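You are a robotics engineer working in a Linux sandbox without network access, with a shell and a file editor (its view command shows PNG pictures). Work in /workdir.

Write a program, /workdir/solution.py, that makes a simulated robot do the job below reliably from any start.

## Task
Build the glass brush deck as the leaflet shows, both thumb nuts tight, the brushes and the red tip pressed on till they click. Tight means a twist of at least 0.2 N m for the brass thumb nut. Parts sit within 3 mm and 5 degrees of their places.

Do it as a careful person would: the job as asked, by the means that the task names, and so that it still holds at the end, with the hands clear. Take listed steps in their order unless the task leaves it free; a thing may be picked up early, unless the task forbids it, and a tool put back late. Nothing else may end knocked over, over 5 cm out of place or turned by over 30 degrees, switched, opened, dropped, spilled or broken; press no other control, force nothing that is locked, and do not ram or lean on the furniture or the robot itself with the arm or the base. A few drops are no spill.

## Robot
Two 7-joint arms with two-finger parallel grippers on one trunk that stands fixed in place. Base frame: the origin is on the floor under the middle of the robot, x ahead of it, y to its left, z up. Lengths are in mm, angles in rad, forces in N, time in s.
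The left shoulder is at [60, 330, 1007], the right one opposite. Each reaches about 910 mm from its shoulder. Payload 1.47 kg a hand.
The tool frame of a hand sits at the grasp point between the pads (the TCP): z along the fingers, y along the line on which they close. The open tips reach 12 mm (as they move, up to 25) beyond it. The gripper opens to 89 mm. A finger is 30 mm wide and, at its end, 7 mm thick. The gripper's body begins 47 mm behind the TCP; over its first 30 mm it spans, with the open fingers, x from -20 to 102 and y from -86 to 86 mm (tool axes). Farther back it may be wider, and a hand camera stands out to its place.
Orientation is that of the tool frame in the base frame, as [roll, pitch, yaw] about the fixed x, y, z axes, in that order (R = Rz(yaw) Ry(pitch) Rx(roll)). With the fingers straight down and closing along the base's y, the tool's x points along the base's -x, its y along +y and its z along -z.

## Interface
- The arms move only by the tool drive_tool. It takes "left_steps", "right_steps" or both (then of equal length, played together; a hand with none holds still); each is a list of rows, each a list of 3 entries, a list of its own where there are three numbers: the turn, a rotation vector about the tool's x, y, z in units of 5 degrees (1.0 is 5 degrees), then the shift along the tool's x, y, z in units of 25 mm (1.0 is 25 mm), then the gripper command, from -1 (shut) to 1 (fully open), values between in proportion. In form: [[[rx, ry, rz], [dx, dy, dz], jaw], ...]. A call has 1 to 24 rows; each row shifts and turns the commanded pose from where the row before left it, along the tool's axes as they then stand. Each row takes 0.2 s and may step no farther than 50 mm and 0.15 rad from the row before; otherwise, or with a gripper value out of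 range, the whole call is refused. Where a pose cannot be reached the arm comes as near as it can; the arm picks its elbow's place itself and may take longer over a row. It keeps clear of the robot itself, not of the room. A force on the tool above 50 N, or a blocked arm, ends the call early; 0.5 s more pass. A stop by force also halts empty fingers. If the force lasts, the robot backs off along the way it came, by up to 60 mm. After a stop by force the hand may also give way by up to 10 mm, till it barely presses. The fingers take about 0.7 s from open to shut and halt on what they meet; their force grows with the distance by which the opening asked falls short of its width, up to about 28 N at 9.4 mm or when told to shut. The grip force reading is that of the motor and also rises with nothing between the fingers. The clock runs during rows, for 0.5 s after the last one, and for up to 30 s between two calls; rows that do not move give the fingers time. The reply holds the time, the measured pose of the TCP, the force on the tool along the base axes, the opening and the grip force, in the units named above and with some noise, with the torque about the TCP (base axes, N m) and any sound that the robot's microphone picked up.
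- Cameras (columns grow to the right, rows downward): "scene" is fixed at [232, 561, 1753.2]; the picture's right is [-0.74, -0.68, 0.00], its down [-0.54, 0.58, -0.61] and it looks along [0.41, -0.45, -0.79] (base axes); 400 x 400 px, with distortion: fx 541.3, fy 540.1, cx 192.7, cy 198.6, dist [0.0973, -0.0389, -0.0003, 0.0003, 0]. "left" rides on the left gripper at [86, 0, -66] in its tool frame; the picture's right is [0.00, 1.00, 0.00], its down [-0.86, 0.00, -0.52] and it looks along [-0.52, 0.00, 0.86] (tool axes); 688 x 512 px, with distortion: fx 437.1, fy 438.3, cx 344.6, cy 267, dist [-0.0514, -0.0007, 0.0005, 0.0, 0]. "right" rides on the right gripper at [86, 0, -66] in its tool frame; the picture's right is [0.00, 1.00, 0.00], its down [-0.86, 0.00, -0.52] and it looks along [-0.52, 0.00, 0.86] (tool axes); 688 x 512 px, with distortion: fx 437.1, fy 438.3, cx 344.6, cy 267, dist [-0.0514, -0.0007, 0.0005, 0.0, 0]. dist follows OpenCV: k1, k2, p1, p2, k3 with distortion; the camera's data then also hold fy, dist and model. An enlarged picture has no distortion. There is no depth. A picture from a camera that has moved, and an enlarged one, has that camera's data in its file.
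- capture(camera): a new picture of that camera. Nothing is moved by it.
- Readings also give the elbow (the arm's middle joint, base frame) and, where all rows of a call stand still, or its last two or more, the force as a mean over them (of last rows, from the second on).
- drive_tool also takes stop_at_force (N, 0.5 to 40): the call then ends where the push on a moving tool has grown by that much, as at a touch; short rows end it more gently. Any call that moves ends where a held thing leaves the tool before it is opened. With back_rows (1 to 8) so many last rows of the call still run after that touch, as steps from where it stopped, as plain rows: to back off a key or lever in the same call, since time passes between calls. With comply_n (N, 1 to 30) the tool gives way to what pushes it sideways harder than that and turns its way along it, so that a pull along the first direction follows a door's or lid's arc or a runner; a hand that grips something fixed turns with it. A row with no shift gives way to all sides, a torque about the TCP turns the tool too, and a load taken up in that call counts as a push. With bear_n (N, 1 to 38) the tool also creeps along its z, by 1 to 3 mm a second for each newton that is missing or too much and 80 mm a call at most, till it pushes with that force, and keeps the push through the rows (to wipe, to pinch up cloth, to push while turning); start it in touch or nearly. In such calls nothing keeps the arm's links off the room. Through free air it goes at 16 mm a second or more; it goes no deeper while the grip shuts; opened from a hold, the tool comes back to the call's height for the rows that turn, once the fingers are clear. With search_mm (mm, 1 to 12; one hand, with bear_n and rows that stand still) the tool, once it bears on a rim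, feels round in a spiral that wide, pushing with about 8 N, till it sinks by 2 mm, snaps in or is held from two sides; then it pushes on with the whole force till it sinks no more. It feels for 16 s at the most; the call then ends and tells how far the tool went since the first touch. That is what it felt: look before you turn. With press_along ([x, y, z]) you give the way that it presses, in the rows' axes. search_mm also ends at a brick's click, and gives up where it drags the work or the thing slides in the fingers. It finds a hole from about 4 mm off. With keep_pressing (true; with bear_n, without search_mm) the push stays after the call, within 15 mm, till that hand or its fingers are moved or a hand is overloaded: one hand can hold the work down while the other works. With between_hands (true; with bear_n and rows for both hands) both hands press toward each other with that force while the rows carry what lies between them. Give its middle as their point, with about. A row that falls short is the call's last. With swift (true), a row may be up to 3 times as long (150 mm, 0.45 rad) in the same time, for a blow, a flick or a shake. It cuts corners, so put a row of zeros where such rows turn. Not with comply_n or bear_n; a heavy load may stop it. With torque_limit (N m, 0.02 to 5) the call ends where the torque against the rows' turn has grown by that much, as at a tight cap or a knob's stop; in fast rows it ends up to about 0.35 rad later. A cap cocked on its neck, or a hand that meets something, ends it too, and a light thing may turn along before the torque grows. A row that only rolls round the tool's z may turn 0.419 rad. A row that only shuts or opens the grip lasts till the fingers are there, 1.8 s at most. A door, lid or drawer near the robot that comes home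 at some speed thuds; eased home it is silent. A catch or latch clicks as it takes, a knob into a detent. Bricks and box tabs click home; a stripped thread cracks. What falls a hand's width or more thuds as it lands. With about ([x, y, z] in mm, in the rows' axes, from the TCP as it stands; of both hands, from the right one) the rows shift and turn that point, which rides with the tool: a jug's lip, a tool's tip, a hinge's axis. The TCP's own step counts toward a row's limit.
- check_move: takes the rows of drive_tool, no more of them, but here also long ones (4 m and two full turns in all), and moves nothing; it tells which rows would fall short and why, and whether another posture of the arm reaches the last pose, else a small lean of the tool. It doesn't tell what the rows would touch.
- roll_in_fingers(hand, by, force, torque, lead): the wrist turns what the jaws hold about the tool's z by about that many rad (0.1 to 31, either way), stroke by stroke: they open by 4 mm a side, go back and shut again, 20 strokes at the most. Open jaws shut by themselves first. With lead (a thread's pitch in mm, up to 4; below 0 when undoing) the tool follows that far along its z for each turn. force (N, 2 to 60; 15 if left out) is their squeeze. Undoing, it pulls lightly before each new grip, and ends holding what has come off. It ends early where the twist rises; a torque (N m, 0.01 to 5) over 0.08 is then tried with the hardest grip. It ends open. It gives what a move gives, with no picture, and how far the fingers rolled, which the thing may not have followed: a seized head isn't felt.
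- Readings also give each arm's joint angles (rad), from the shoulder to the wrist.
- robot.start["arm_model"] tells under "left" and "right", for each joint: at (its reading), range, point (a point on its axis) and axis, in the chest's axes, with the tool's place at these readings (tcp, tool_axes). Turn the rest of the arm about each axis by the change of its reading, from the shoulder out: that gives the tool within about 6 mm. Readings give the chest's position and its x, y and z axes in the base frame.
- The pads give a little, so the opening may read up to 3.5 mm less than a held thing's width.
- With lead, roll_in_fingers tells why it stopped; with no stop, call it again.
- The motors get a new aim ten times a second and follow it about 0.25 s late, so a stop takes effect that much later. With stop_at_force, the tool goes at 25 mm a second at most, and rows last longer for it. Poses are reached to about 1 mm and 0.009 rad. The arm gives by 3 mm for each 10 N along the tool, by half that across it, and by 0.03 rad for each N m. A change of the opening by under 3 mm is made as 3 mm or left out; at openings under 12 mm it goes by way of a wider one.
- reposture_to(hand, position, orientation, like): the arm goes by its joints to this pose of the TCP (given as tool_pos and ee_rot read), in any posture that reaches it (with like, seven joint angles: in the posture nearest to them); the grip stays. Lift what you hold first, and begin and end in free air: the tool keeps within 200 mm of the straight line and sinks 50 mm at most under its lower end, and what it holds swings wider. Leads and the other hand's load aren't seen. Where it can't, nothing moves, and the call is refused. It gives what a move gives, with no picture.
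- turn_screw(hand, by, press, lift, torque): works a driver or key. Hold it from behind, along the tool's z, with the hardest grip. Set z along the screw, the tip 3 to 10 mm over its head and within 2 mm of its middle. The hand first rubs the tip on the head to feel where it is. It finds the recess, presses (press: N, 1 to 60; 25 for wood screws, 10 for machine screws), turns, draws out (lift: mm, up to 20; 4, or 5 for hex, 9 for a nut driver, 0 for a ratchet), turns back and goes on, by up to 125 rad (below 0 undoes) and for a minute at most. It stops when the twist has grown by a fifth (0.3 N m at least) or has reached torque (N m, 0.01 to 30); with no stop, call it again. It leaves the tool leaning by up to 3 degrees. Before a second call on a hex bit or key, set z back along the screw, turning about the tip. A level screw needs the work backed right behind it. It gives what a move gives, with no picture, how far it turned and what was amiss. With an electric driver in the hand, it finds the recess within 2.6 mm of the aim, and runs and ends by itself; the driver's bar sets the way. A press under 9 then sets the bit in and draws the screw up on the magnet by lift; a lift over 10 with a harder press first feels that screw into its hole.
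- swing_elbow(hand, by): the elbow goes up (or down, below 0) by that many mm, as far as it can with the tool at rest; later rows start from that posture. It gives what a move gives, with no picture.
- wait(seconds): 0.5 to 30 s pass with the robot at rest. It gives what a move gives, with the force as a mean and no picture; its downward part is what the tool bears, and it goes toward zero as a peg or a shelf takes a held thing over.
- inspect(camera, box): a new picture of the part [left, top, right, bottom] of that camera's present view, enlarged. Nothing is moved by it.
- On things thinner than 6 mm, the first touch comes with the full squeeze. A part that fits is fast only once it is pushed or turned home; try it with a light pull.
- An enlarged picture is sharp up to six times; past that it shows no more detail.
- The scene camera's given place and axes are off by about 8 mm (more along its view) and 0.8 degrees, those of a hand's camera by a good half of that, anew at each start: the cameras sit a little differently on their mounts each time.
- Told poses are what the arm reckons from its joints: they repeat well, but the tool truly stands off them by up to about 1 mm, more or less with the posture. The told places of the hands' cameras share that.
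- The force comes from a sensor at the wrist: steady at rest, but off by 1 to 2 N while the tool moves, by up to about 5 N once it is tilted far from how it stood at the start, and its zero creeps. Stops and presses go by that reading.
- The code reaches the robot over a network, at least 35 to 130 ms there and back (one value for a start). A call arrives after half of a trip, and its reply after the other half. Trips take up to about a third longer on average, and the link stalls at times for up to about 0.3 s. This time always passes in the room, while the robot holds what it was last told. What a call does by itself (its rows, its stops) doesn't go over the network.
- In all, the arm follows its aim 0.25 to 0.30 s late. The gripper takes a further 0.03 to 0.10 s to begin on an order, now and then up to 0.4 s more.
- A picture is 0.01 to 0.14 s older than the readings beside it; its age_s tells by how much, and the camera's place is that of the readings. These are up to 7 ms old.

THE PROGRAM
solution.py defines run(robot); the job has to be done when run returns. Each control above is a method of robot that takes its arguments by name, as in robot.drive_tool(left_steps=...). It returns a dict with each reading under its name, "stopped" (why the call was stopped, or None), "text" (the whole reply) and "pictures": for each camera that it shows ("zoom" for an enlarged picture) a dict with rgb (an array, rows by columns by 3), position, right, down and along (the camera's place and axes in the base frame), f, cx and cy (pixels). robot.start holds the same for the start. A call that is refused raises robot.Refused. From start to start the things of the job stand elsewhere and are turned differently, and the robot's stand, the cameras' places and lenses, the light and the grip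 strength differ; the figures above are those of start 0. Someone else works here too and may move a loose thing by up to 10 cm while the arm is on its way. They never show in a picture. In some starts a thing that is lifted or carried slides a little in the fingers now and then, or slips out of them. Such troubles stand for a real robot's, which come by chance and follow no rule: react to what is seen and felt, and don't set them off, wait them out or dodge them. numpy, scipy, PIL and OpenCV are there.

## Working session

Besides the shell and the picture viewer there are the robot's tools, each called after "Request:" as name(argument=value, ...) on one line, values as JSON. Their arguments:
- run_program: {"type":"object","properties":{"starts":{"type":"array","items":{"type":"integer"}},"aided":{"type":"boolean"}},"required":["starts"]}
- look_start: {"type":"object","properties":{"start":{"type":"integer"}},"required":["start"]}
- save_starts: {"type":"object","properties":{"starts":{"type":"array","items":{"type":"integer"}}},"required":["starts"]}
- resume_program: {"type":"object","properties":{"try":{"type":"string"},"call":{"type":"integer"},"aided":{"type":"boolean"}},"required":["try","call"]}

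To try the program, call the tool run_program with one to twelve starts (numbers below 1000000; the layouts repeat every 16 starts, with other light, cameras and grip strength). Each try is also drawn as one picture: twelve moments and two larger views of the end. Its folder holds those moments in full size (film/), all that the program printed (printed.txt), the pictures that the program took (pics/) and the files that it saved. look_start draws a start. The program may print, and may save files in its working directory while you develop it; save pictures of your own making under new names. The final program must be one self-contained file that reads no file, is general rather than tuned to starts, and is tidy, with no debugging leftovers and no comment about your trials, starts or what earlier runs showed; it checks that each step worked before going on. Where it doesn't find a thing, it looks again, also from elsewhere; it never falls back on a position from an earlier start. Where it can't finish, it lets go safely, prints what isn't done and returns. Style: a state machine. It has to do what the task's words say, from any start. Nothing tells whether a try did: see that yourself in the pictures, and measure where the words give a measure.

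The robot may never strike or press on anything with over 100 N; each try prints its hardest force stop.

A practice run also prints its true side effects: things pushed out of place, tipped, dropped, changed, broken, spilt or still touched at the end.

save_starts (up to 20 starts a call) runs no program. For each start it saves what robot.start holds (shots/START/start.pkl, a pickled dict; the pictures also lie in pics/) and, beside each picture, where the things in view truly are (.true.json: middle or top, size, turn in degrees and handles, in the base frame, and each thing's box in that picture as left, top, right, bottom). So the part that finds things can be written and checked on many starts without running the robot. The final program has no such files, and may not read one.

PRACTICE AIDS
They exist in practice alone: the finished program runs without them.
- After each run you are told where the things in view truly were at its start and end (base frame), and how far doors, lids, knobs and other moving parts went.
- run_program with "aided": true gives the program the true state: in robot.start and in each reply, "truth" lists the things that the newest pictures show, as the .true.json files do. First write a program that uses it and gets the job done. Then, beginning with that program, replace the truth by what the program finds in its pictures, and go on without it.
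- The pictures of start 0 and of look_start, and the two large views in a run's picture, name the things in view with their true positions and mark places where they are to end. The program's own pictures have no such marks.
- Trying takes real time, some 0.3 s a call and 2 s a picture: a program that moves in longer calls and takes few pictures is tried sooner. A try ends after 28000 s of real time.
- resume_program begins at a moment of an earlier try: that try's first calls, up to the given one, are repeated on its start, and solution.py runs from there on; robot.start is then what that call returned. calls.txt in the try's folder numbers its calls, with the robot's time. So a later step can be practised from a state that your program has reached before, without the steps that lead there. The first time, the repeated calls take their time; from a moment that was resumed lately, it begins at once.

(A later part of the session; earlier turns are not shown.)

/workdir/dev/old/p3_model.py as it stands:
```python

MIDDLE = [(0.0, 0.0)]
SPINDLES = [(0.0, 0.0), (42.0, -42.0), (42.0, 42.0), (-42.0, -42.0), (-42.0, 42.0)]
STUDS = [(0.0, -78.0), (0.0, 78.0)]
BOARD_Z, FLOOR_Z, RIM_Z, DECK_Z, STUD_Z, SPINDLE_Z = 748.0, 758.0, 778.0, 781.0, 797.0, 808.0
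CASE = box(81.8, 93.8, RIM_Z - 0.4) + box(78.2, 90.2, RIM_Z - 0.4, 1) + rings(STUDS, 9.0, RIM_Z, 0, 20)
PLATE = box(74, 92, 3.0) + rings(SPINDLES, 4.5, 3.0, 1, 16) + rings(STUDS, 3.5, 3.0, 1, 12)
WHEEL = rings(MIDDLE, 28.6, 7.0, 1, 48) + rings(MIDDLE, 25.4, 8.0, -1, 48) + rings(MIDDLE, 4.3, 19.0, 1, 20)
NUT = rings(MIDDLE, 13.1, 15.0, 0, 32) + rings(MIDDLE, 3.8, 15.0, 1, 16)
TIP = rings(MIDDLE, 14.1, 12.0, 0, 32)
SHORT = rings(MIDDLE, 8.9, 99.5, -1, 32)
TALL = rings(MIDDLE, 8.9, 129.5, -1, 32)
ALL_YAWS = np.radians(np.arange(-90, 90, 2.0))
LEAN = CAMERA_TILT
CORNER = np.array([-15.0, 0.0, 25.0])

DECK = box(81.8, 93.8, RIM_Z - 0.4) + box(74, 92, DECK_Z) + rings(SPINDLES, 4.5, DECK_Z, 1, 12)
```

View /workdir/dev/a.png

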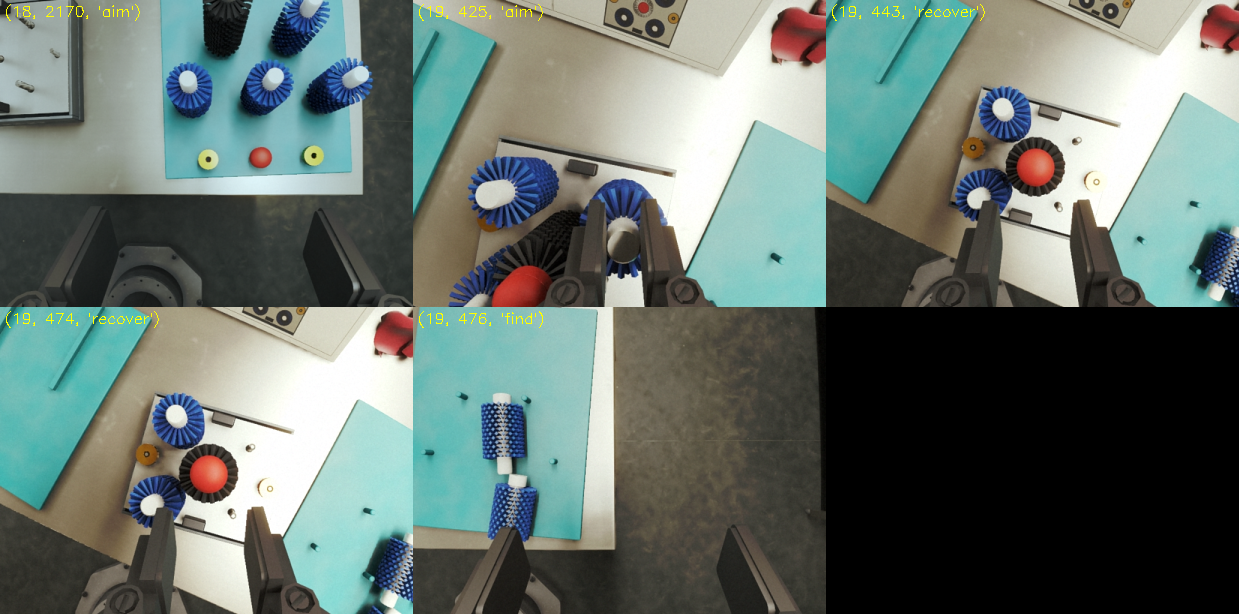

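```bash
cd /workdir/dev; ls; cat build.sh; cat p1_base.py
```

```text
M.pkl
a.png
b.png
build.sh
c.png
d.png
dv.py
kin.py
lib0.py
m1.py
mont.py
old
p1_base.py
p2_vis.py
p3_model.py
p4_job.py
scenes.png
t1.py
t2.py
t3.py
t4.py
t5.py
t6.py
t7.py
t8.py
v0.py
x006.npy
x1.py
x10.py
x11.py
x12.py
x13.py
x2.py
x3.py
x4.py
x5.py
x6.py
x7.py
x8.py
x9.py
x_common.py
x_dev.py
#!/bin/bash
cd /workdir/dev; cat p[0-9]_*.py "$@" > ../solution.py; python3 -m py_compile ../solution.py
"""Builds the glass brush deck: five wheels, the plate, two nuts, the tall brush, its tip and four short brushes."""
from collections import namedtuple

import cv2
import numpy as np
from scipy.optimize import least_squares
from scipy.sparse.csgraph import shortest_path
from scipy.spatial.transform import Rotation

UP = np.array([0.0, 0.0, 1.0])
SHOULDER = {'left': np.array([60.0, 330.0]), 'right': np.array([60.0, -330.0])}
CAMERA_AT = np.array([86.0, 0.0, -66.0])
LEAN = 0.545  # with the fingers leaning so far, the hand's camera looks straight down
FINGER_END = 25.0
CORNER = np.array([-15.0, 0.0, FINGER_END])  # the lowest edge of leaning fingers
FULL_OPENING = 89.0
UPRIGHT_REACH, REACH_PER_LEAN, LEANING_REACH = 712.0, 260.0, 820.0


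# ---------------------------------------------------------------- geometry
# A pose is x, y, yaw, the height of the thing's foot, and its tilt about x and y.

def turn(vector):
    return Rotation.from_rotvec(vector).as_matrix()


def turn_between(a, b):
    """Rotation vector, in the axes of a, that takes a to b."""
    return Rotation.from_matrix(a.T @ b).as_rotvec()


def attitude(heading, lean=LEAN):
    """Tool axes with level jaws, the fingers leaning towards `heading`, the camera on that side."""
    return turn(UP * heading) @ np.diag([1.0, -1.0, -1.0]) @ turn([0.0, lean, 0.0])


def at(xy, z):
    return np.array([xy[0], xy[1], z], float)


def toward(heading):
    return np.array([np.cos(heading), np.sin(heading), 0.0])


def apart(a, b):
    return float(np.hypot(a[0] - b[0], a[1] - b[1]))


def wrap(angle, period=2 * np.pi):
    return (angle + period / 2) % period - period / 2


def pose_at(xy, z, yaw=0.0):
    return np.array([xy[0], xy[1], yaw, z, 0.0, 0.0])


def axes_of(pose):
    return turn([pose[4], pose[5], 0.0]) @ turn(UP * pose[2])


def placed(pose, points):
    """Points of a thing's own frame in the base frame."""
    return np.asarray(points, float) @ axes_of(pose).T + at(pose, pose[3])


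def plain(values):
    return [float(v) for v in values]


def route(start, goal, posts, shoulder, margin=72.0):
    """Corners of a short level way from start to goal that keeps off the posts, or None."""
    ring = np.array([toward(a)[:2] for a in np.arange(12) * np.pi / 6])
    rooms = [min(margin, apart(post, start) - 1, apart(post, goal) - 1) for post in posts]
    corners = [post[:2] + (room + 8) * way for post, room in zip(posts, rooms) for way in ring]
    nodes = np.array([start[:2], goal[:2]] + [c for c in corners if apart(c, shoulder) < LEANING_REACH])
    legs = nodes[None] - nodes[:, None]
    lengths = np.linalg.norm(legs, axis=2) + 1e-6
    costs = lengths + 20.0
    for post, room in zip(posts, rooms):
        offset = (post[:2] - nodes)[:, None]
        share = np.clip(np.sum(offset * legs, 2) / lengths ** 2, 0, 1)
        costs[np.linalg.norm(offset - share[..., None] * legs, axis=2) < room] = np.inf
    before = shortest_path(costs, indices=1, return_predecessors=True)[1]
    way = [0]
    while way[-1] > 1 or len(way) == 1:
        way.append(before[way[-1]])
    return nodes[way[1:]] if way[-1] == 1 else None


# ---------------------------------------------------------------- the arms

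class Hand:
    """One arm with its gripper and camera."""

    def __init__(self, robot, side):
        self.robot, self.side, self.shoulder = robot, side, SHOULDER[side]
        self.mount = np.zeros(6)
        self.opening = FULL_OPENING
        self.aim = np.eye(3)
        self.grip = None
        self.parked = False
        self.sounds = ''
        self.read(robot.start)

    def read(self, reply):
        self.pos = np.array(reply[self.side + '_tool_pos'], float)
        self.rot = Rotation.from_euler('xyz', reply[self.side + '_ee_rot']).as_matrix()
        self.force = np.array(reply.get(self.side + '_mean force', reply[self.side + '_ft_force']), float)
        self.width = reply[self.side + '_gripper_width']
        self.sounds += str(reply.get('heard') or '')
        if np.linalg.norm(turn_between(self.aim, self.rot)) > 0.014:
            self.aim = self.rot
        self.parked = False
        watch(self, reply)  #dev
        return reply.get('stopped')

    def bearing(self, point):
        return float(np.arctan2(point[1] - self.shoulder[1], point[0] - self.shoulder[0]))

    def row(self, shift=(0, 0, 0), spin=(0, 0, 0)):
        return [plain(np.degrees(spin) / 5), plain(np.divide(shift, 25)), 2 * self.opening / FULL_OPENING - 1]

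    def drive(self, rows, **options):
        return self.read(self.robot.drive_tool(**{self.side + '_steps': rows}, **options))

    def go(self, pos, rot=None, step=35.0, **options):
        """Straight move; returns why it stopped, or None."""
        rot = self.aim if rot is None else rot
        shift, spin = np.asarray(pos, float) - self.pos, turn_between(self.aim, rot)
        count = int(max(1, np.ceil(np.linalg.norm(shift) / step), np.ceil(np.linalg.norm(spin) / 0.13)))
        rows = [self.row((self.aim @ turn(spin * k / count)).T @ shift / count, spin / count) for k in range(count)]
        rows.append(self.row())
        stopped = None
        while rows and not stopped:
            self.aim = rot
            stopped, rows = self.drive(rows[:24], **options), rows[24:]
        return stopped

    def settle(self, pos, point=(0, 0, 0)):
        """Trims the position until a point that rides with the tool is at `pos`."""
        for gain in (1.0, 0.7, 0.7, 0.7):
            error = pos - self.pos - self.rot @ point
            if np.linalg.norm(error[:2]) < 0.5 and abs(error[2]) < 1.2:
                break
            self.go(self.pos + gain * error)

    def rise(self, z):
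        if z > self.pos[2] + 2:
            self.go(at(self.pos, z))

    def reposture(self, pos, rot):
        """Goes to a pose by the joints, with the elbow up."""
        sign = 1 if self.side == 'right' else -1
        bearing, heading = self.bearing(pos), np.arctan2(rot[0, 1], -rot[1, 1])
        like = [sign * bearing, 0.3, 0.0, 1.9, 0.0, 0.6, sign * wrap(bearing - heading)]
        self.aim = rot
        self.read(self.robot.reposture_to(hand=self.side, position=plain(pos), like=plain(like),
                                          orientation=plain(Rotation.from_matrix(rot).as_euler('xyz'))))

    def set_jaws(self, opening):
        self.opening = opening
        self.drive([self.row()] * 3)

    def press(self, force, **options):
        """Pushes straight down; the way is slanted because a loaded arm springs outwards."""
        way = self.rot.T @ (-UP - 0.35 * toward(self.bearing(self.pos)))
        return self.drive([self.row()] * 10, bear_n=force, press_along=plain(way / np.linalg.norm(way)), **options)

    def hold(self, pose):
        """Notes where the held thing sits in the fingers."""
        self.grip = self.rot.T @ (at(pose, pose[3]) - self.pos), self.rot.T @ axes_of(pose)

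    def held(self):
        """The present pose of the held thing."""
        foot, axes = self.pos + self.rot @ self.grip[0], self.rot @ self.grip[1]
        yaw = np.arctan2(axes[1, 0], axes[0, 0])
        return np.r_[foot[:2], yaw, foot[2], turn_between(np.eye(3), axes @ turn(-UP * yaw))[:2]]

    def bring(self, pose, **options):
        """Moves the held thing to a pose."""
        rot = axes_of(pose) @ self.grip[1].T
        return self.go(at(pose, pose[3]) - rot @ self.grip[0], rot, **options)

    @staticmethod
    def viewpoint(target, height, heading):
        """The tool's pose that puts the camera so high over a point."""
        rot = attitude(heading)
        return target + UP * height - rot @ CAMERA_AT, rot

    def look(self):
        view = View(self.robot.capture(camera=self.side)['pictures'][self.side], self.mount)
        for side in (1, -1):
            finger = [(x, side * (self.width / 2 + y), z) for x in (-16, 16)
                      for y, z in ((0, FINGER_END + 1), (12, FINGER_END + 1), (0, -25), (36, -25))]
            view.cover(self.pos + finger @ self.rot.T)
        keep(self, view)  #dev
        return view
```

```bash
cd /workdir/dev; cat p2_vis.py; cat p3_model.py
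```

```text
# ---------------------------------------------------------------- seeing

class View:
    """A picture and its camera, whose told place is corrected by `mount` (turn, shift)."""

    def __init__(self, picture, mount):
        self.picture = picture
        self.rgb = picture['rgb'].astype(np.float32)
        self.clear = np.ones(self.rgb.shape[:2], np.uint8)
        self.clear[:4] = self.clear[-4:] = self.clear[:, :4] = self.clear[:, -4:] = 0
        self.focal = np.array([picture['f'], picture.get('fy', picture['f'])])
        self.centre = np.array([picture['cx'], picture['cy']])
        self.dist = np.array(picture.get('dist', np.zeros(5)), float)
        self.remount(mount)

    def remount(self, mount):
        told = np.array([self.picture[k] for k in ('right', 'down', 'along')], float).T
        self.pos = np.array(self.picture['position'], float) + told @ mount[3:6]
        self.axes = told @ turn(mount[:3])
        return self

    def project(self, points):
        local = (np.asarray(points, float) - self.pos) @ self.axes
        depth = np.maximum(local[..., 2], 1.0)
        x, y = np.clip(local[..., 0] / depth, -1.5, 1.5), np.clip(local[..., 1] / depth, -1.5, 1.5)
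        k1, k2, p1, p2, k3 = self.dist
        r2 = x * x + y * y
        radial = 1 + r2 * (k1 + r2 * (k2 + r2 * k3))
        bent = np.stack([x * radial + 2 * p1 * x * y + p2 * (r2 + 2 * x * x),
                         y * radial + 2 * p2 * x * y + p1 * (r2 + 2 * y * y)], -1)
        return bent * self.focal + self.centre

    def cover(self, points):
        """Marks what a solid with these corners hides."""
        cv2.fillConvexPoly(self.clear, cv2.convexHull(np.rint(self.project(points)).astype(np.int32)), 0)

    def shows(self, pixels):
        cells = np.clip(np.rint(pixels).astype(int), 0, np.array(self.clear.shape[::-1]) - 1)
        return self.clear[cells[..., 1], cells[..., 0]] > 0

    def sample(self, pixels):
        grid = np.asarray(pixels, np.float32)
        return cv2.remap(self.rgb, grid[..., 0], grid[..., 1], cv2.INTER_LINEAR, borderMode=cv2.BORDER_REPLICATE)

    def colour(self, points):
        pixels = self.project(points)
        shown = self.shows(pixels)
        return np.median(self.sample(pixels[None])[0, shown if shown.any() else ~shown], 0) + 1.0

    def plan(self, centre, half, z, cell):
        """The picture laid on the level plane at height z: colours, what is in view, and each cell's place."""
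        ticks = np.arange(-half, half + cell / 2, cell)
        gx, gy = np.meshgrid(centre[0] + ticks, centre[1] + ticks)
        grid = np.stack([gx, gy, np.full_like(gx, z)], -1)
        pixels = self.project(grid)
        return self.sample(pixels), self.shows(pixels), grid

    def edges(self, outline, pose, reach):
        """Looks across an outline for its edge: which points are in view, which have one, where, and the way across."""
        points, normals = outline.at(pose)
        pixels = self.project(points)
        along = self.project(points + np.cross(UP, normals) * 0.2) - pixels
        along /= np.linalg.norm(along, axis=1, keepdims=True) + 1e-9
        across = np.stack([-along[:, 1], along[:, 0]], 1)
        across *= np.sign(np.sum(across * (self.project(points + normals * 0.2) - pixels), 1))[:, None]
        span = max(2.0, reach * self.focal[0] / np.linalg.norm(points - self.pos, axis=1).mean())
        steps = np.arange(-np.ceil(span) - 2, np.ceil(span) + 2.1, 0.5)
        line = pixels[:, None] + steps[None, :, None] * across[:, None]
        profile = sum(self.sample(line + k * along[:, None]) for k in (-1.0, 0.0, 1.0)) / 3
        profile = cv2.GaussianBlur(profile, (7, 1), 1.2)
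        slope = profile[:, 2:] - profile[:, :-2]
        strength = np.linalg.norm(slope, axis=2) / np.sqrt(3)
        strength *= outline.sign[:, None] * slope.sum(2) >= 0
        before, here, after, steps = strength[:, :-2], strength[:, 1:-1], strength[:, 2:], steps[2:-2]
        peaks = np.where((here >= before) & (here > after) & (np.abs(steps) <= span), here, 0.0)
        best = np.argmax(np.sqrt(peaks) * np.exp(-0.5 * (steps / span) ** 2), 1)
        a, b, c = (v[np.arange(len(best)), best] for v in (before, here, after))
        offset = steps[best] + 0.25 * np.clip((a - c) / np.minimum(a - 2 * b + c, -1e-6), -1, 1)
        seen = self.shows(pixels) & (outline.facing * np.sum(normals * (self.pos - points), 1) >= 0)
        found = seen & (peaks[np.arange(len(best)), best] > 2.5)
        return seen, found, pixels + offset[:, None] * across, across


class Outline:
    """Level edges of a thing, as points with outward normals.

    sign: brighter (+1) or darker (-1) outside. facing: seen only where it faces the camera (+1) or faces away (-1).
    """

    def __init__(self, points, normals, sign=0, facing=0):
        self.points, self.normals = np.asarray(points, float), np.asarray(normals, float)
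        self.sign, self.facing = (np.broadcast_to(v, len(self.points)).astype(float) for v in (sign, facing))

    def __add__(self, other):
        return Outline(*(np.concatenate([getattr(self, k), getattr(other, k)])
                         for k in ('points', 'normals', 'sign', 'facing')))

    def at(self, pose):
        return placed(pose, self.points), self.normals @ axes_of(pose).T


def rings(centres, radius, z, sign=0, count=24, middle=0.0, half=np.pi, facing=0):
    """Circles, or arcs that reach `half` to each side of the direction `middle`."""
    normals = np.array([toward(middle + half * ((2 * k + 1) / count - 1)) for k in range(count)])
    points = np.vstack([at(c, z) + radius * normals for c in centres])
    return Outline(points, np.tile(normals, (len(centres), 1)), sign, facing)


def box(half_x, half_y, z, sign=0, facing=0, centre=(0, 0), sides=range(4), margin=5.0, gap=3.0):
    """A rectangle's sides, counted from +x by quarter turns."""
    points, normals = [], []
    for side in sides:
        out = toward(side * np.pi / 2)
        reach, half = (half_y, half_x) if side % 2 else (half_x, half_y)
        for s in np.linspace(margin - half, half - margin, max(4, int(2 * (half - margin) / gap))):
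            points.append(at(centre, z) + reach * out + s * np.cross(UP, out))
            normals.append(out)
    return Outline(points, normals, sign, facing)


def search(view, outline, guess, half, yaws=(0.0,), cell=1.0, count=1):
    """Best places (score, pose) of an outline within `half` of `guess`, by the directions of edges."""
    level = np.median(outline.points[:, 2])
    flat = np.abs(outline.points[:, 2] - level) < 13
    pad = int(np.ceil(np.linalg.norm(outline.points[:, :2], axis=1).max() / cell)) + 1
    rgb, shown, grid = view.plan(guess, (int(half / cell) + pad) * cell, level + guess[3], cell)
    rgb = cv2.GaussianBlur(rgb, (0, 0), 0.9)
    gx, gy = cv2.Sobel(rgb, -1, 1, 0) / 8, cv2.Sobel(rgb, -1, 0, 1) / 8
    energy = (gx * gx + gy * gy).mean(2) + 16.0
    field = np.dstack([(gx * gx - gy * gy).mean(2) / energy, (2 * gx * gy).mean(2) / energy,
                       gx.mean(2) / np.sqrt(energy), gy.mean(2) / np.sqrt(energy)]) * shown[..., None]
    sign, scores = outline.sign[flat], []
    for yaw in yaws:
        points, n = (v[flat] for v in outline.at(pose_at((0, 0), 0, yaw)))
        weights = np.stack([(n[:, 0] ** 2 - n[:, 1] ** 2) * (sign == 0), 2 * n[:, 0] * n[:, 1] * (sign == 0),
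                            n[:, 0] * sign, n[:, 1] * sign], 1) / len(n)
        kernel = np.zeros((2 * pad + 1, 2 * pad + 1, 4), np.float32)
        cells = np.rint(points[:, :2] / cell).astype(int) + pad
        np.add.at(kernel, (cells[:, 1], cells[:, 0]), weights)
        scores.append(cv2.matchTemplate(field.astype(np.float32), kernel, cv2.TM_CCORR))
    which, score = np.argmax(scores, 0), np.max(scores, 0)
    places = []
    for _ in range(count):
        row, col = np.unravel_index(np.argmax(score), score.shape)
        places.append((float(score[row, col]), pose_at(grid[row + pad, col + pad], guess[3], yaws[which[row, col]])))
        cv2.circle(score, (int(col), int(row)), int(16 / cell), -1.0, -1)
    return places


def gaps(view, outline, pose, edges):
    _, found, pixels, across = edges
    return np.sum((view.project(placed(pose, outline.points[found])) - pixels[found]) * across[found], 1)


def fit(view, outline, pose, free=(0, 1), reaches=(3.0, 1.5, 1.0)):
    """Draws an outline onto the picture's edges. Gives the share of its visible length that matches, and the pose."""
    unit = np.diag([1.0, 1.0, 0.01, 1.0, 0.02, 0.02])[list(free)]
    for reach in reaches:
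        edges = view.edges(outline, pose, reach)
        if edges[1].sum() < 10:
            return 0.0, pose
        change = least_squares(lambda c: np.r_[gaps(view, outline, pose + c @ unit, edges), 0.05 * c],
                               np.zeros(len(free)), loss='cauchy', f_scale=0.35 * reach + 0.2).x
        pose = pose + change @ unit
    scale = view.focal[0] / np.linalg.norm(placed(pose, outline.points).mean(0) - view.pos)
    matches = np.sum(np.abs(gaps(view, outline, pose, edges)) < max(0.45 * scale, 0.8))
    return float(matches / max(edges[0].sum(), 0.3 * len(outline.points))), pose


def best_of(results):
    return max(results, key=lambda result: result[0])


def pin_down(view, outline, guess, rises=(0.0,)):
    """Share and exact pose of a large thing near `guess`; its height is free if several `rises` are to be tried."""
    free = (0, 1, 2, 3) if len(rises) > 1 else (0, 1, 2)
    yaws = guess[2] + np.radians(np.arange(-2.4, 2.5, 0.8))
    _, pose = best_of([search(view, outline, pose_at(guess, guess[3] + rise), 7, yaws, 0.8)[0] for rise in rises])
    return fit(view, outline, pose, free, (1.8, 1.2, 1.0))


def solve_mount(views, outline, poses, mount=(0,) * 6):
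    """From several views of one thing: the camera's correction, the thing's pose, and each view's share."""
    unit = np.array([0.002] * 3 + [1.0] * 5 + [0.01])
    state = np.r_[mount, np.median(poses, 0)[:3]] / unit
    edges = [view.edges(outline, pose, 1.2) for view, pose in zip(views, poses)]

    def misfits(x):
        x = x * unit
        return [gaps(v.remount(x[:6]), outline, pose_at(x[6:8], 0, x[8]), e) for v, e in zip(views, edges)]

    for soft in (4.0, 1.0, 0.5):
        state = least_squares(lambda x: np.concatenate(misfits(x) + [0.05 * x[:6]]), state,
                              loss='cauchy', f_scale=soft).x
    shares = [np.sum(np.abs(gap) < 1.2) / max(e[0].sum(), 1) for gap, e in zip(misfits(state), edges)]
    state = state * unit
    return state[:6], pose_at(state[6:8], 0, state[8]), shares


# ---------------------------------------------------------------- the kit
# The case's own x is along its short side. Its outlines carry true heights, those of parts start at the foot.

MIDDLE = [(0.0, 0.0)]
CORNERS = [(42.0, 42.0), (-42.0, 42.0), (42.0, -42.0), (-42.0, -42.0)]
STUDS = [(0.0, -78.0), (0.0, 78.0)]
TABS = [(-66.0, 0.0), (66.0, 0.0)]
TABLE_Z, BOARD_Z, WHEEL_Z, RIM_Z, DECK_Z, BRUSH_Z, STUD_Z, SPINDLE_Z = 740, 748, 758, 778, 781, 784, 797, 808
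ALL_YAWS = np.radians(np.arange(-90, 90, 2.0))


def tab_outline(z):
    left, right = (box(6, 14, z + 19, 1, -1, tab, margin=2, gap=1.5) + box(6, 14, z, 1, 1, tab, margin=2, gap=1.5)
                   for tab in TABS)
    return left + right


RIM = box(81.8, 93.8, RIM_Z - 0.4)
OPEN_CASE = RIM + box(78.2, 90.2, RIM_Z - 0.4, 1) + rings(STUDS, 9.0, RIM_Z, 0, 20)
SHUT_CASE = (RIM + box(78.2, 90.2, RIM_Z - 0.4, 1, sides=(0, 2)) + box(74, 92, DECK_Z, -1, sides=(0, 2))
             + tab_outline(DECK_Z))

# outline: as seen from above. in_hand: as seen between the jaws. patch: where its colour shows.
# pinch: height of the fingers' lowest edge over the foot. width: what the jaws read on it.
Part = namedtuple('Part', 'name outline in_hand patch colour radius height pinch width')


def wheel(name, colour):
    outline = rings(MIDDLE, 28.6, 7, 1, 48) + rings(MIDDLE, 25.4, 8, -1, 48) + rings(MIDDLE, 4.3, 19, 1, 20)
    return Part(name, outline, outline, rings(MIDDLE, 20, 8).points, colour, 29, 20, 10, 22)


def brush(name, colour, height):
    stem = rings(MIDDLE, 8.9, height - 1.5, -1, 40, facing=-1) + rings(MIDDLE, 9, height - 19, -1, 12, facing=1)
    lowest_bristles = rings(MIDDLE, 24.5, 21, 0, 32, 0, 0.9)
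    return Part(name, stem, lowest_bristles, rings(MIDDLE, 15, height - 20).points, colour, 26, height, height - 15, 18)


NUT_OUTLINE = rings(MIDDLE, 13.1, 15, 0, 32) + rings(MIDDLE, 3.8, 15, 1, 16)
PLATE_OUTLINE = box(74, 92, 3) + rings(MIDDLE + CORNERS, 4.5, 3, 1, 16) + rings(STUDS, 3.5, 3, 1, 12)
ORANGE = wheel('orange wheel', lambda r, g, b: r > 1.6 * b)
WHITE = wheel('white wheel', lambda r, g, b: r < 1.4 * b and g < 1.3 * r)
PLATE = Part('deck plate', PLATE_OUTLINE, PLATE_OUTLINE, rings(MIDDLE, 25, 3).points,
             lambda r, g, b: g < 1.3 * r, 118, 22, 5, 28)
NUT = Part('thumb nut', NUT_OUTLINE, NUT_OUTLINE, rings(MIDDLE, 8.5, 15).points,
           lambda r, g, b: 0.95 * g < r < 1.8 * g and r > 1.05 * b, 14, 15, 2.5, 26)
TALL = brush('tall black brush', lambda r, g, b: max(r, g, b) < 130 and b < 1.5 * r, 131)
SHORT = brush('short blue brush', lambda r, g, b: b > 1.6 * r and b > 1.2 * g, 101)
TIP = Part('red tip', rings(MIDDLE, 14.1, 12, 0, 32),
           rings(MIDDLE, 13.9, 1, 0, 16, 0, 1.0) + rings(MIDDLE, 14.5, 14.5, 0, 16, np.pi, 1.0),
           rings(MIDDLE, 8.5, 18).points, lambda r, g, b: r > 1.8 * g and r > 1.8 * b, 15, 23, 4, 28)

# place: in the case's frame. entry: the top of what it goes on. seat: where its foot comes to rest.
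# finish: the state that makes it fast.
Step = namedtuple('Step', 'part place entry seat finish')
STEPS = ([Step(ORANGE, MIDDLE[0], SPINDLE_Z, WHEEL_Z, 'release')]
         + [Step(WHITE, place, SPINDLE_Z, WHEEL_Z, 'release') for place in CORNERS]
         + [Step(PLATE, MIDDLE[0], SPINDLE_Z, RIM_Z, 'release')]
         + [Step(NUT, place, STUD_Z, DECK_Z + 7, 'release') for place in STUDS]
         + [Step(TALL, MIDDLE[0], SPINDLE_Z, BRUSH_Z, 'click')]
         + [Step(TIP, MIDDLE[0], BRUSH_Z + TALL.height, BRUSH_Z + TALL.height - 11, 'click')]
         + [Step(SHORT, place, SPINDLE_Z, BRUSH_Z, 'click') for place in CORNERS])
```

```bash
cd /workdir/dev; cat p4_job.py | head -420
```

```text
# ---------------------------------------------------------------- the job

LOOKOUTS = [(630, 290), (630, -290), (760, 290), (760, -290), (630, 100), (630, -100), (760, 100), (760, -100),
            (630, 480), (630, -480), (760, 480), (760, -480)]
CLEAR_Z = 1000.0  # a tool at this height passes over everything of the kit
TRIES = 6


class Setback(Exception):
    """A step went wrong in a way that another try may mend."""


def is_brush(part):
    return part is TALL or part is SHORT


def solid(pose, radius, low, high):
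    return placed(pose, (rings(MIDDLE, radius, low) + rings(MIDDLE, radius, high)).points)


def grasp_pose(part, pose):
    """The tool's pose for taking a part whose own x points away from the arm."""
    axis = placed(pose, at(TABS[0], 0)) if part is PLATE else pose
    inset = 3.0 if is_brush(part) else 7.0
    rot = attitude(pose[2])
    return at(axis, pose[3] + part.pinch) - inset * toward(pose[2]) - rot @ CORNER, rot


class Job:
    """The state machine: each state is a method that returns the name of the next."""

    def __init__(self, robot):
        self.robot = robot
        self.hands = [Hand(robot, 'left'), Hand(robot, 'right')]
        self.hand = self.hands[0]
        self.case = None
        self.done = 0  # steps finished
        self.fitted = 0  # steps whose part is on the case
        self.tries = 0
        self.loose = []  # (part, pose) of what was seen lying about
        self.source = None  # where the part in work lay

    def run(self):
        state = 'prepare'
        while state:
            note(self, state)  #dev
            try:
                state = getattr(self, state)()
            except (Setback, self.robot.Refused) as setback:
                print(f'{self.step.part.name}, {state}: {setback}')
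                self.tries += 1
                state = None if self.tries > TRIES + 2 else 'recover'
        for step in STEPS[self.done:]:
            print('not done:', step.part.name)

    @property
    def step(self):
        return STEPS[min(self.done, len(STEPS) - 1)]

    def target(self, step=None):
        return placed(self.case, at((step or self.step).place, 0))[:2]

    # ---- moving about

    def park(self, hand):
        if not hand.parked:
            hand.rise(CLEAR_Z if self.fitted > 8 or hand.pos[1] < -120 else 900)
            hand.reposture([520, hand.shoulder[1], 1020], attitude(0))
            hand.parked = True

    def use_hand_near(self, point):
        """Takes the arm that is nearest to a point and clears the other away."""
        self.hand, other = sorted(self.hands, key=lambda hand: apart(hand.shoulder, point))
        self.park(other)
        return self.hand

    def posts(self):
        """The standing brushes, as (part, pose)."""
        fitted = [(step.part, pose_at(self.target(step), step.seat)) for step in STEPS[:self.fitted]]
        return [(part, pose) for part, pose in fitted + self.loose if is_brush(part)]

    def travel(self, pos, rot):
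        """Takes the empty hand to a pose, over whatever stands in between."""
        hand = self.hand
        if apart(hand.pos, pos) > 20:
            tops = [SPINDLE_Z] + [pose[3] + part.height + 13 for part, pose in self.posts()
                                  if apart(pose, hand.pos) + apart(pose, pos) < apart(hand.pos, pos) + 200]
            level = max(tops) + 45
            hand.rise(level)
            if pos[2] < level:
                hand.go(at(pos, level), rot)
        if hand.go(pos, rot):
            raise Setback('the arm was stopped on its way')

    def look_down(self, point, height, heading=None):
        """A picture from straight over a point, or from as near to there as the arm reaches."""
        hand = self.hand
        bearing = hand.bearing(point)
        point = point - toward(bearing) * max(0.0, apart(point, hand.shoulder) - LEANING_REACH + 20)
        self.travel(*hand.viewpoint(point, height, bearing if heading is None else heading))
        return hand.look()

    # ---- finding things

    def find_case(self, view, rises=(0.0,)):
        """Measures the case in a picture; tells whether it was there."""
        shut = any(step.part is PLATE for step in STEPS[:self.fitted])
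        outline, least = (SHUT_CASE, 0.45) if shut else (OPEN_CASE, 0.6)
        for part, pose in self.posts():
            view.cover(solid(pose, part.radius + 2, 15, part.height - 15))
            view.cover(solid(pose, 15, 0, part.height + 13 * (part is TALL)))
        share, pose = (0.0, None) if self.case is None else pin_down(view, outline, self.case, rises)
        if share < least:
            rough = search(view, outline, pose_at(view.pos, 0), 170, ALL_YAWS, 2.0)[0][1]
            share, pose = pin_down(view, outline, rough, rises)
        trace('case', share, pose)  #dev
        if share < least:
            return False
        yaw = 0.0 if self.case is None else self.case[2]
        self.case = pose_at(pose, 0, yaw + wrap(pose[2] - yaw, np.pi))
        self.case_seen = np.r_[self.case[:3], pose[3:]]
        return True

    def seek_case(self, rises=(0.0,)):
        """Looks for the case where it was, then from other places."""
        first = [] if self.case is None else [self.case]
        for place in first + [(700, 0), (700, -130), (700, 130), (620, 0), (780, 0)]:
            if self.find_case(self.look_down(at(place, RIM_Z), 330), rises):
                return
        raise Setback('the case is not to be seen')

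    def spot(self, view, part, guess, half):
        """The loose parts of one kind that a picture shows near `guess`."""
        found = []
        if part is PLATE:
            rough = search(view, part.outline, pose_at(guess, BOARD_Z + 6), half, ALL_YAWS, 2.0)[0][1]
            matches = [pin_down(view, part.outline, rough, (-14, -10, -6, -2, 2))]
        else:
            hits = search(view, part.outline, pose_at(guess, BOARD_Z), half, count=2 + int(half / 25))
            matches = [fit(view, part.outline, pose) for score, pose in hits if score > 0.3]
        for share, pose in matches:
            colour = view.colour(placed(pose, part.patch))
            trace('  spot ' + part.name, share, pose, colour) if half < 100 and share > 0.5 else 0  #dev
            on_case = self.case is not None and np.all(np.abs((at(pose, 0) - at(self.case, 0)) @ axes_of(self.case))
                                                       < (82, 94, 1))
            if share > (0.65 if half < 100 else 0.55) and part.colour(*colour) and not on_case:
                found.append(pose)
        return found

    def survey(self, place):
        """Notes all loose parts that show from one lookout."""
        self.use_hand_near(place).opening = FULL_OPENING
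        view = self.look_down(at(place, BOARD_Z), 350, 0.0)
        for part in {step.part.name: step.part for step in STEPS[self.fitted:]}.values():
            for pose in self.spot(view, part, place, 240):
                self.forget(pose, part)
                self.loose.append((part, pose))
        trace('survey', *[f'{p.name}{q[:2].round()}' for p, q in self.loose])  #dev

    def forget(self, pose, part):
        self.loose = [(p, q) for p, q in self.loose if p is not part or apart(q, pose) > part.radius + 5]

    def in_hand(self, view):
        """Measures how the part sits in the jaws; tells whether it was seen there."""
        hand, part = self.hand, self.step.part
        pose = hand.held()
        free = range(6) if part is PLATE else (0, 1)
        share, seen = fit(view, part.in_hand, pose, free)
        if share < 0.6:
            starts = [np.r_[shift * toward(pose[2])[:2], 0, drop, 0, 0] for shift in (-8, -4, 4, 8) for drop in (0, -4)]
            share, seen = best_of([(share + 0.05, seen)] + [fit(view, part.in_hand, pose + s, free) for s in starts])
        trace('in hand', share, seen - pose)  #dev
        if share > 0.5:
            hand.hold(seen)
        return share > 0.5

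    def check_grip(self):
        if abs(self.hand.width - self.step.part.width) > 3.5:
            raise Setback('it is not in the jaws as it should be')

    # ---- states

    def prepare(self):
        """Learns how each hand's camera sits, from five views of the bare case."""
        rises = range(-12, 13, 4)
        for hand in self.hands:
            self.park(hand)
        for hand in self.hands:
            if hand.mount.any():
                continue
            self.hand = hand
            self.seek_case(rises)
            bearing, views, poses = hand.bearing(self.case), [], []
            for height, aside, swing in ((340, 70, 0), (340, -70, 0), (220, 0, 0), (280, 0, 0.8), (280, 0, -0.8)):
                over = at(self.case, RIM_Z) + aside * toward(bearing + np.pi / 2) - 10 * toward(bearing)
                hand.reposture(*hand.viewpoint(over, height, bearing + swing))
                hand.drive([hand.row()])
                views.append(hand.look())
                if not self.find_case(views[-1], rises):
                    raise Setback('lost sight of the case')
                poses.append(self.case_seen)
            mount, case, _ = solve_mount(views, OPEN_CASE, poses)
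            poses = [pin_down(view.remount(mount), OPEN_CASE, case)[1] for view in views]
            mount, case, shares = solve_mount(views, OPEN_CASE, poses, mount)
            trace('mount', str([round(float(v), 5) for v in mount]), case, np.array(shares))  #dev
            if min(shares) < 0.6:
                raise Setback('the views of the case disagree')
            hand.mount, self.case = mount, case
            self.park(hand)
        self.tries = 0
        for place in LOOKOUTS[:2]:
            self.survey(place)
        return 'find'

    def find(self):
        """Gets a close view of a part of the kind that is needed next."""
        part = self.step.part
        lookouts = sorted(LOOKOUTS, key=lambda place: apart(place, self.source if self.tries else self.likely(part)))
        while True:
            known = [pose for kind, pose in self.loose if kind is part]
            if not known and not lookouts:
                raise Setback('none is to be seen')
            if not known:
                self.survey(lookouts.pop(0))
                continue
            guess = min(known, key=lambda pose: apart(pose, self.case))
            hand = self.use_hand_near(guess)
            hand.opening = part.width + 18
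            view = self.look_down(at(guess, BOARD_Z + part.height), 220 if part is PLATE else 170)
            self.forget(guess, part)
            found = self.spot(view, part, guess, 25)
            if found:
                self.source = found[0]
                bearing = hand.bearing(self.source)
                self.source[2] = bearing + (wrap(self.source[2] - bearing, np.pi) if part is PLATE else 0)
                return 'grasp'
            lookouts.insert(0, guess[:2])

    def likely(self, part):
        return (760, 290) if part is PLATE else (630, 290) if "wheel" in part.name else (630, -290)

    def grasp(self):
        hand, part = self.hand, self.step.part
        pos, rot = grasp_pose(part, self.source)
        hover = pos + UP * (part.height - part.pinch + 6)
        hand.go(hover, rot)
        hand.settle(hover)
        share, pose = fit(hand.look(), part.outline, self.source, (0, 1, 2) if part is PLATE else (0, 1))
        trace('hover', share, pose - self.source)  #dev
        if share < 0.45 or apart(pose, self.source) > 3:
            raise Setback('it is no longer where it was seen')
        hand.go(pos, stop_at_force=6)
        if hand.pos[2] > pos[2] + 4:
            raise Setback('the fingers met something')
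        hand.set_jaws(0)
        hand.hold(self.source)
        self.check_grip()
        self.in_hand(hand.look())
        return 'carry'

    def convey(self, goal, yaw):
        """Takes the held part over a point, low and round the standing brushes."""
        hand, step = self.hand, self.step
        posts = [pose for _, pose in self.posts() if step.part is not TIP or apart(pose, self.target()) > 1]
        level = max(step.entry, SPINDLE_Z) + 14
        way = route(hand.held(), goal, posts, hand.shoulder)
        if way is None:
            way, level = [goal], max(pose[3] + part.height for part, pose in self.posts()) + 25
        hand.go(hand.pos + UP * (level - hand.held()[3]), step=25)
        for corner in way:
            self.check_grip()
            hand.bring(pose_at(corner, level, yaw if step.part is PLATE else hand.bearing(corner)), step=25)
        self.check_grip()

    def carry(self):
        self.convey(self.target(), self.case[2])
        return 'aim'

    def held_at(self, xy, z):
        return pose_at(xy, z, self.case[2] if self.step.part is PLATE else self.hand.bearing(xy))

    def aim(self):
        """Measures the part in the jaws and the case below, and lines the two up."""
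        hand, step = self.hand, self.step
        view = hand.look()
        self.in_hand(view)
        if step.part is not PLATE:
            view.cover(solid(hand.held(), step.part.radius + 1, 0, min(step.part.height, 0.85 * step.part.height)))
            if not self.find_case(view):
                trace('NO CASE')  #dev
        if apart(hand.held(), self.target()) > 12:
            return 'carry'
        hand.bring(self.held_at(self.target(), step.entry + 4))
        hand.settle(at(self.target(), step.entry + 4), hand.grip[0])
        self.check_grip()
        return 'insert'

    def insert(self):
        """Lowers the part by feel, and feels round for the way in if it stands on the rim."""
        hand, step = self.hand, self.step
        for feel in (False, False, True, False):
            if feel:
                hand.press(8, search_mm=5)
            else:
                hand.go(hand.pos + UP * (step.seat - 2.5 - hand.held()[3]), stop_at_force=5)
            trace('insert', hand.held(), self.target(), hand.force)  #dev
            self.check_grip()
            if hand.held()[3] < step.seat + 3.5:
                return step.finish
        raise Setback('it does not go on')

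    def click(self):
        hand = self.hand
        hand.sounds = ''
        for force in (16, 24, 33):
            hand.press(force)
            trace('press', force, hand.held(), hand.force, hand.sounds)  #dev
            if 'snap' in hand.sounds:
                return 'release'
        raise Setback('no click')

    def release(self):
        hand, part = self.hand, self.step.part
        hand.set_jaws(part.width + 16)
        hand.grip = None
        clear = hand.pos[2] + 60
        for _ in range(3):
            hand.rise(clear)
        return 'check'

    def check(self):
        """Sees that the part sits in its place."""
        step = self.step
        view = self.look_down(at(self.target(), step.seat + step.part.height), 220 if step.part is PLATE else 170)
        share, pose = fit(view, step.part.outline, pose_at(self.target(), step.seat, self.case[2]), (0, 1, 3))
        trace('check', share, pose[:2] - self.target(), pose[3] - step.seat)  #dev
        self.fitted = self.done + 1
        self.find_case(view)
        return 'tighten' if step.part is NUT else 'advance'

    def tighten(self):
        """Runs the nut down with upright fingers until the twist is felt, then snugs it."""
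        hand = self.use_hand_near(self.target())
        hand.opening = NUT.width + 12
        view = self.look_down(at(self.target(), STUD_Z), 170)
        self.find_case(view)
        share, nut = fit(view, NUT.outline, pose_at(self.target(), self.step.seat))
        trace('nut', share, nut[:2] - self.target())  #dev
        bearing = hand.bearing(nut)
        lean = max(0.0, apart(nut, hand.shoulder) - UPRIGHT_REACH) / REACH_PER_LEAN
        rot = turn(lean * toward(bearing - np.pi / 2)) @ attitude(bearing + 1.7, 0)
        down = rot[:, 2] / -rot[2, 2]

        def tool_at(room):
            return at(nut, DECK_Z + 8) + down * (8 - room - 28 * lean) - rot[:, 2] * FINGER_END

        above = tool_at(95) - 25 * toward(bearing)
        hand.reposture(above, rot)
        hand.go(tool_at(30), rot)
        hand.settle(tool_at(30))
        hand.go(tool_at(2.5), stop_at_force=6)
        tight = False
        for _ in range(24):
            reply = self.robot.roll_in_fingers(hand=hand.side, by=2.6, force=20, torque=0.28, lead=1.0)
            tight = 'torque asked for' in str(hand.read(reply))
            trace('roll', lean, hand.pos, reply['fingers rolled'], reply['strokes'], reply['stopped'], reply[hand.side + '_joint angles']) if tight or _ % 5 == 0 else 0  #dev
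            hand.go(hand.pos + down * (hand.pos[2] - tool_at(2.5)[2]), rot)
            if tight:
                break
        reply = self.robot.roll_in_fingers(hand=hand.side, by=1.2, force=28, torque=0.5)
        hand.read(reply)
        trace('snug', hand.pos, reply['fingers rolled'], reply['stopped'])  #dev
        hand.go(hand.pos - down * 35)
        hand.go(above)
        hand.reposture(*hand.viewpoint(at(nut, STUD_Z), 210, bearing))
        view = self.look_down(at(nut, STUD_Z), 150)
        share, pose = fit(view, NUT.outline, pose_at(nut, DECK_Z + 3), (0, 1, 3))
        trace('seated', share, pose)  #dev
        if not tight:
            raise Setback('the nut does not come tight')
        return 'advance'

    def advance(self):
        self.done, self.tries = self.done + 1, 0
        return 'find' if self.done < len(STEPS) else 'finish'

    def recover(self):
        """Puts back what the hand still holds, and starts the step again."""
        hand, part = self.hand, self.step.part
        if hand.grip and abs(hand.width - part.width) < 3.5:
            self.convey(self.source, self.source[2])
            hand.bring(pose_at(self.source, self.source[3] + 25, self.source[2]))
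            hand.settle(at(self.source, self.source[3] + 25), hand.grip[0])
            hand.go(hand.pos - UP * 27, stop_at_force=5)
        hand.grip = None
        hand.set_jaws(max(hand.width, part.width) + 16)
        hand.go(hand.pos + UP * 60)
        if self.tries > 3:
            return 'finish'
        if not all(hand.mount.any() for hand in self.hands):
            return 'prepare'
        self.seek_case()
        return 'tighten' if self.fitted > self.done else 'find'

    def finish(self):
        for hand in self.hands:
            self.park(hand)


def run(robot):
    Job(robot).run()
```

```bash
cd /workdir/dev; cat p4_job.py | tail -n +421; cat x_dev.py; cat dv.py
```

```text
import pickle, time
np.set_printoptions(suppress=True, precision=2, linewidth=200)
_log = open('log.txt', 'w')
_ctx = {'state': '', 'job': None, 'n': 0, 't': 0, 'views': []}
def trace(*a):
    s = ' '.join(f'{x:.2f}' if isinstance(x, (float, np.floating)) else str(x) for x in a)
    _log.write(f"{_ctx['t']:.0f} #{_ctx['n']} [{_ctx['job'].done if _ctx['job'] else ''}{_ctx['state']}] {s}\n"); _log.flush()
def note(job, state):
    _ctx['state'], _ctx['job'] = state, job
    if state in ('finish', 'recover', 'advance'):
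        pickle.dump(_ctx['views'], open('views.pkl', 'wb'))
def watch(hand, reply):
    _ctx['n'] += reply is not hand.robot.start; _ctx['t'] = reply['t']
    s = reply.get('stopped'); odd = {k: str(v)[:90] for k, v in reply.items() if 'reach' in k or k == 'heard' or 'short' in k}
    if s and 'as much as was asked' not in s and 'torque asked' not in s: odd['stopped'] = s[:130]
    if odd: trace('!!', hand.side, hand.pos, hand.width, odd)
def keep(hand, view):
    _ctx['n'] += 1; job = _ctx['job']
    _ctx['views'].append(dict(n=_ctx['n'], state=_ctx['state'], done=job.done, fitted=job.fitted, side=hand.side, mount=hand.mount, case=job.case, pos=hand.pos, rot=hand.rot,
                              width=hand.width, held=hand.held() if hand.grip else None, source=job.source, clear=np.packbits(view.clear)[:0]))
import sys,glob,json,os
sys.path.insert(0,'/workdir/dev')
for _f in sorted(glob.glob('/workdir/dev/p[0-9]_*.py')): pass
exec(compile(''.join(open(f).read() for f in sorted(glob.glob('/workdir/dev/p[0-9]_*.py'))),'core','exec'))
np.set_printoptions(suppress=True,precision=2,linewidth=170)
def pics(run,kind=None):
    out=[]
    for f in sorted(glob.glob(f'/workdir/runs/{run}*/pics/*.json')):
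        b=os.path.basename(f)
        if b.startswith('000') or 'true' in b or (kind and kind not in b): continue
        d=json.load(open(f)); d['rgb']=cv2.imread(f[:-5]+'.png')[...,::-1].copy(); d['name']=b[:-5]; out.append(d)
    return out
def truth(s):
    return [(t['name'],np.array(t['centre']),np.radians(t['yaw']+90)) for t in json.load(open(f'/workdir/shots/{s}/pics/000_scene.true.json'))['things']]
def draw(view,items,sc=2,crop=None):
    im=cv2.resize(view.rgb.astype(np.uint8)[...,::-1],None,fx=sc,fy=sc,interpolation=cv2.INTER_CUBIC)
    for pts,col in items:
        if pts.shape[1]==3: pts=view.project(pts)
        for u,v in pts: cv2.circle(im,(int(round((u+.5)*sc-.5)),int(round((v+.5)*sc-.5))),1 if sc>2 else 0,col,-1)
    if crop: im=im[crop[1]*sc:crop[3]*sc,crop[0]*sc:crop[2]*sc]
    return im
def sheet(ims,cols,name='a'):
    ims=list(ims); h=max(i.shape[0] for i in ims); w=max(i.shape[1] for i in ims)
    ims=[cv2.copyMakeBorder(i,0,h-i.shape[0],0,w-i.shape[1],cv2.BORDER_CONSTANT) for i in ims]
    while len(ims)%cols: ims.append(np.zeros_like(ims[0]))
    cv2.imwrite(f'/workdir/dev/{name}.png',np.vstack([np.hstack(ims[i:i+cols]) for i in range(0,len(ims),cols)]))
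import pickle
def views(run):
    d=glob.glob(f'/workdir/runs/{run}*')[0]
    meta=pickle.load(open(d+'/views.pkl','rb'))
    fs=[f for f in sorted(glob.glob(d+'/pics/*.json')) if not os.path.basename(f).startswith('000') and 'true' not in f]
    fs=fs[len(fs)-len(meta):] if len(fs)>len(meta) and 'resume' in run else fs
    out=[]
    for m,f in zip(meta,fs):
        m=dict(m); m['file']=f; out.append(m)
    return out
def load(m,mount=None):
    d=json.load(open(m['file'])); d['rgb']=cv2.imread(m['file'][:-5]+'.png')[...,::-1].copy()
    view=View(d,m['mount'] if mount is None else mount)
    for side in (1, -1):
        finger = [(x, side * (m['width'] / 2 + y), z) for x in (-16, 16) for y, z in ((0, FINGER_END + 1), (12, FINGER_END + 1), (0, -25), (36, -25))]
        view.cover(m['pos'] + finger @ m['rot'].T)
    return view
def trace(*a): pass
def label(im,t):
    im=np.ascontiguousarray(im); cv2.putText(im,str(t),(4,16),0,0.5,(0,255,255),1); return im
def small(v,t='',sc=0.6): return label(cv2.resize(v.rgb.astype(np.uint8)[...,::-1],None,fx=sc,fy=sc,interpolation=cv2.INTER_AREA),t)
```

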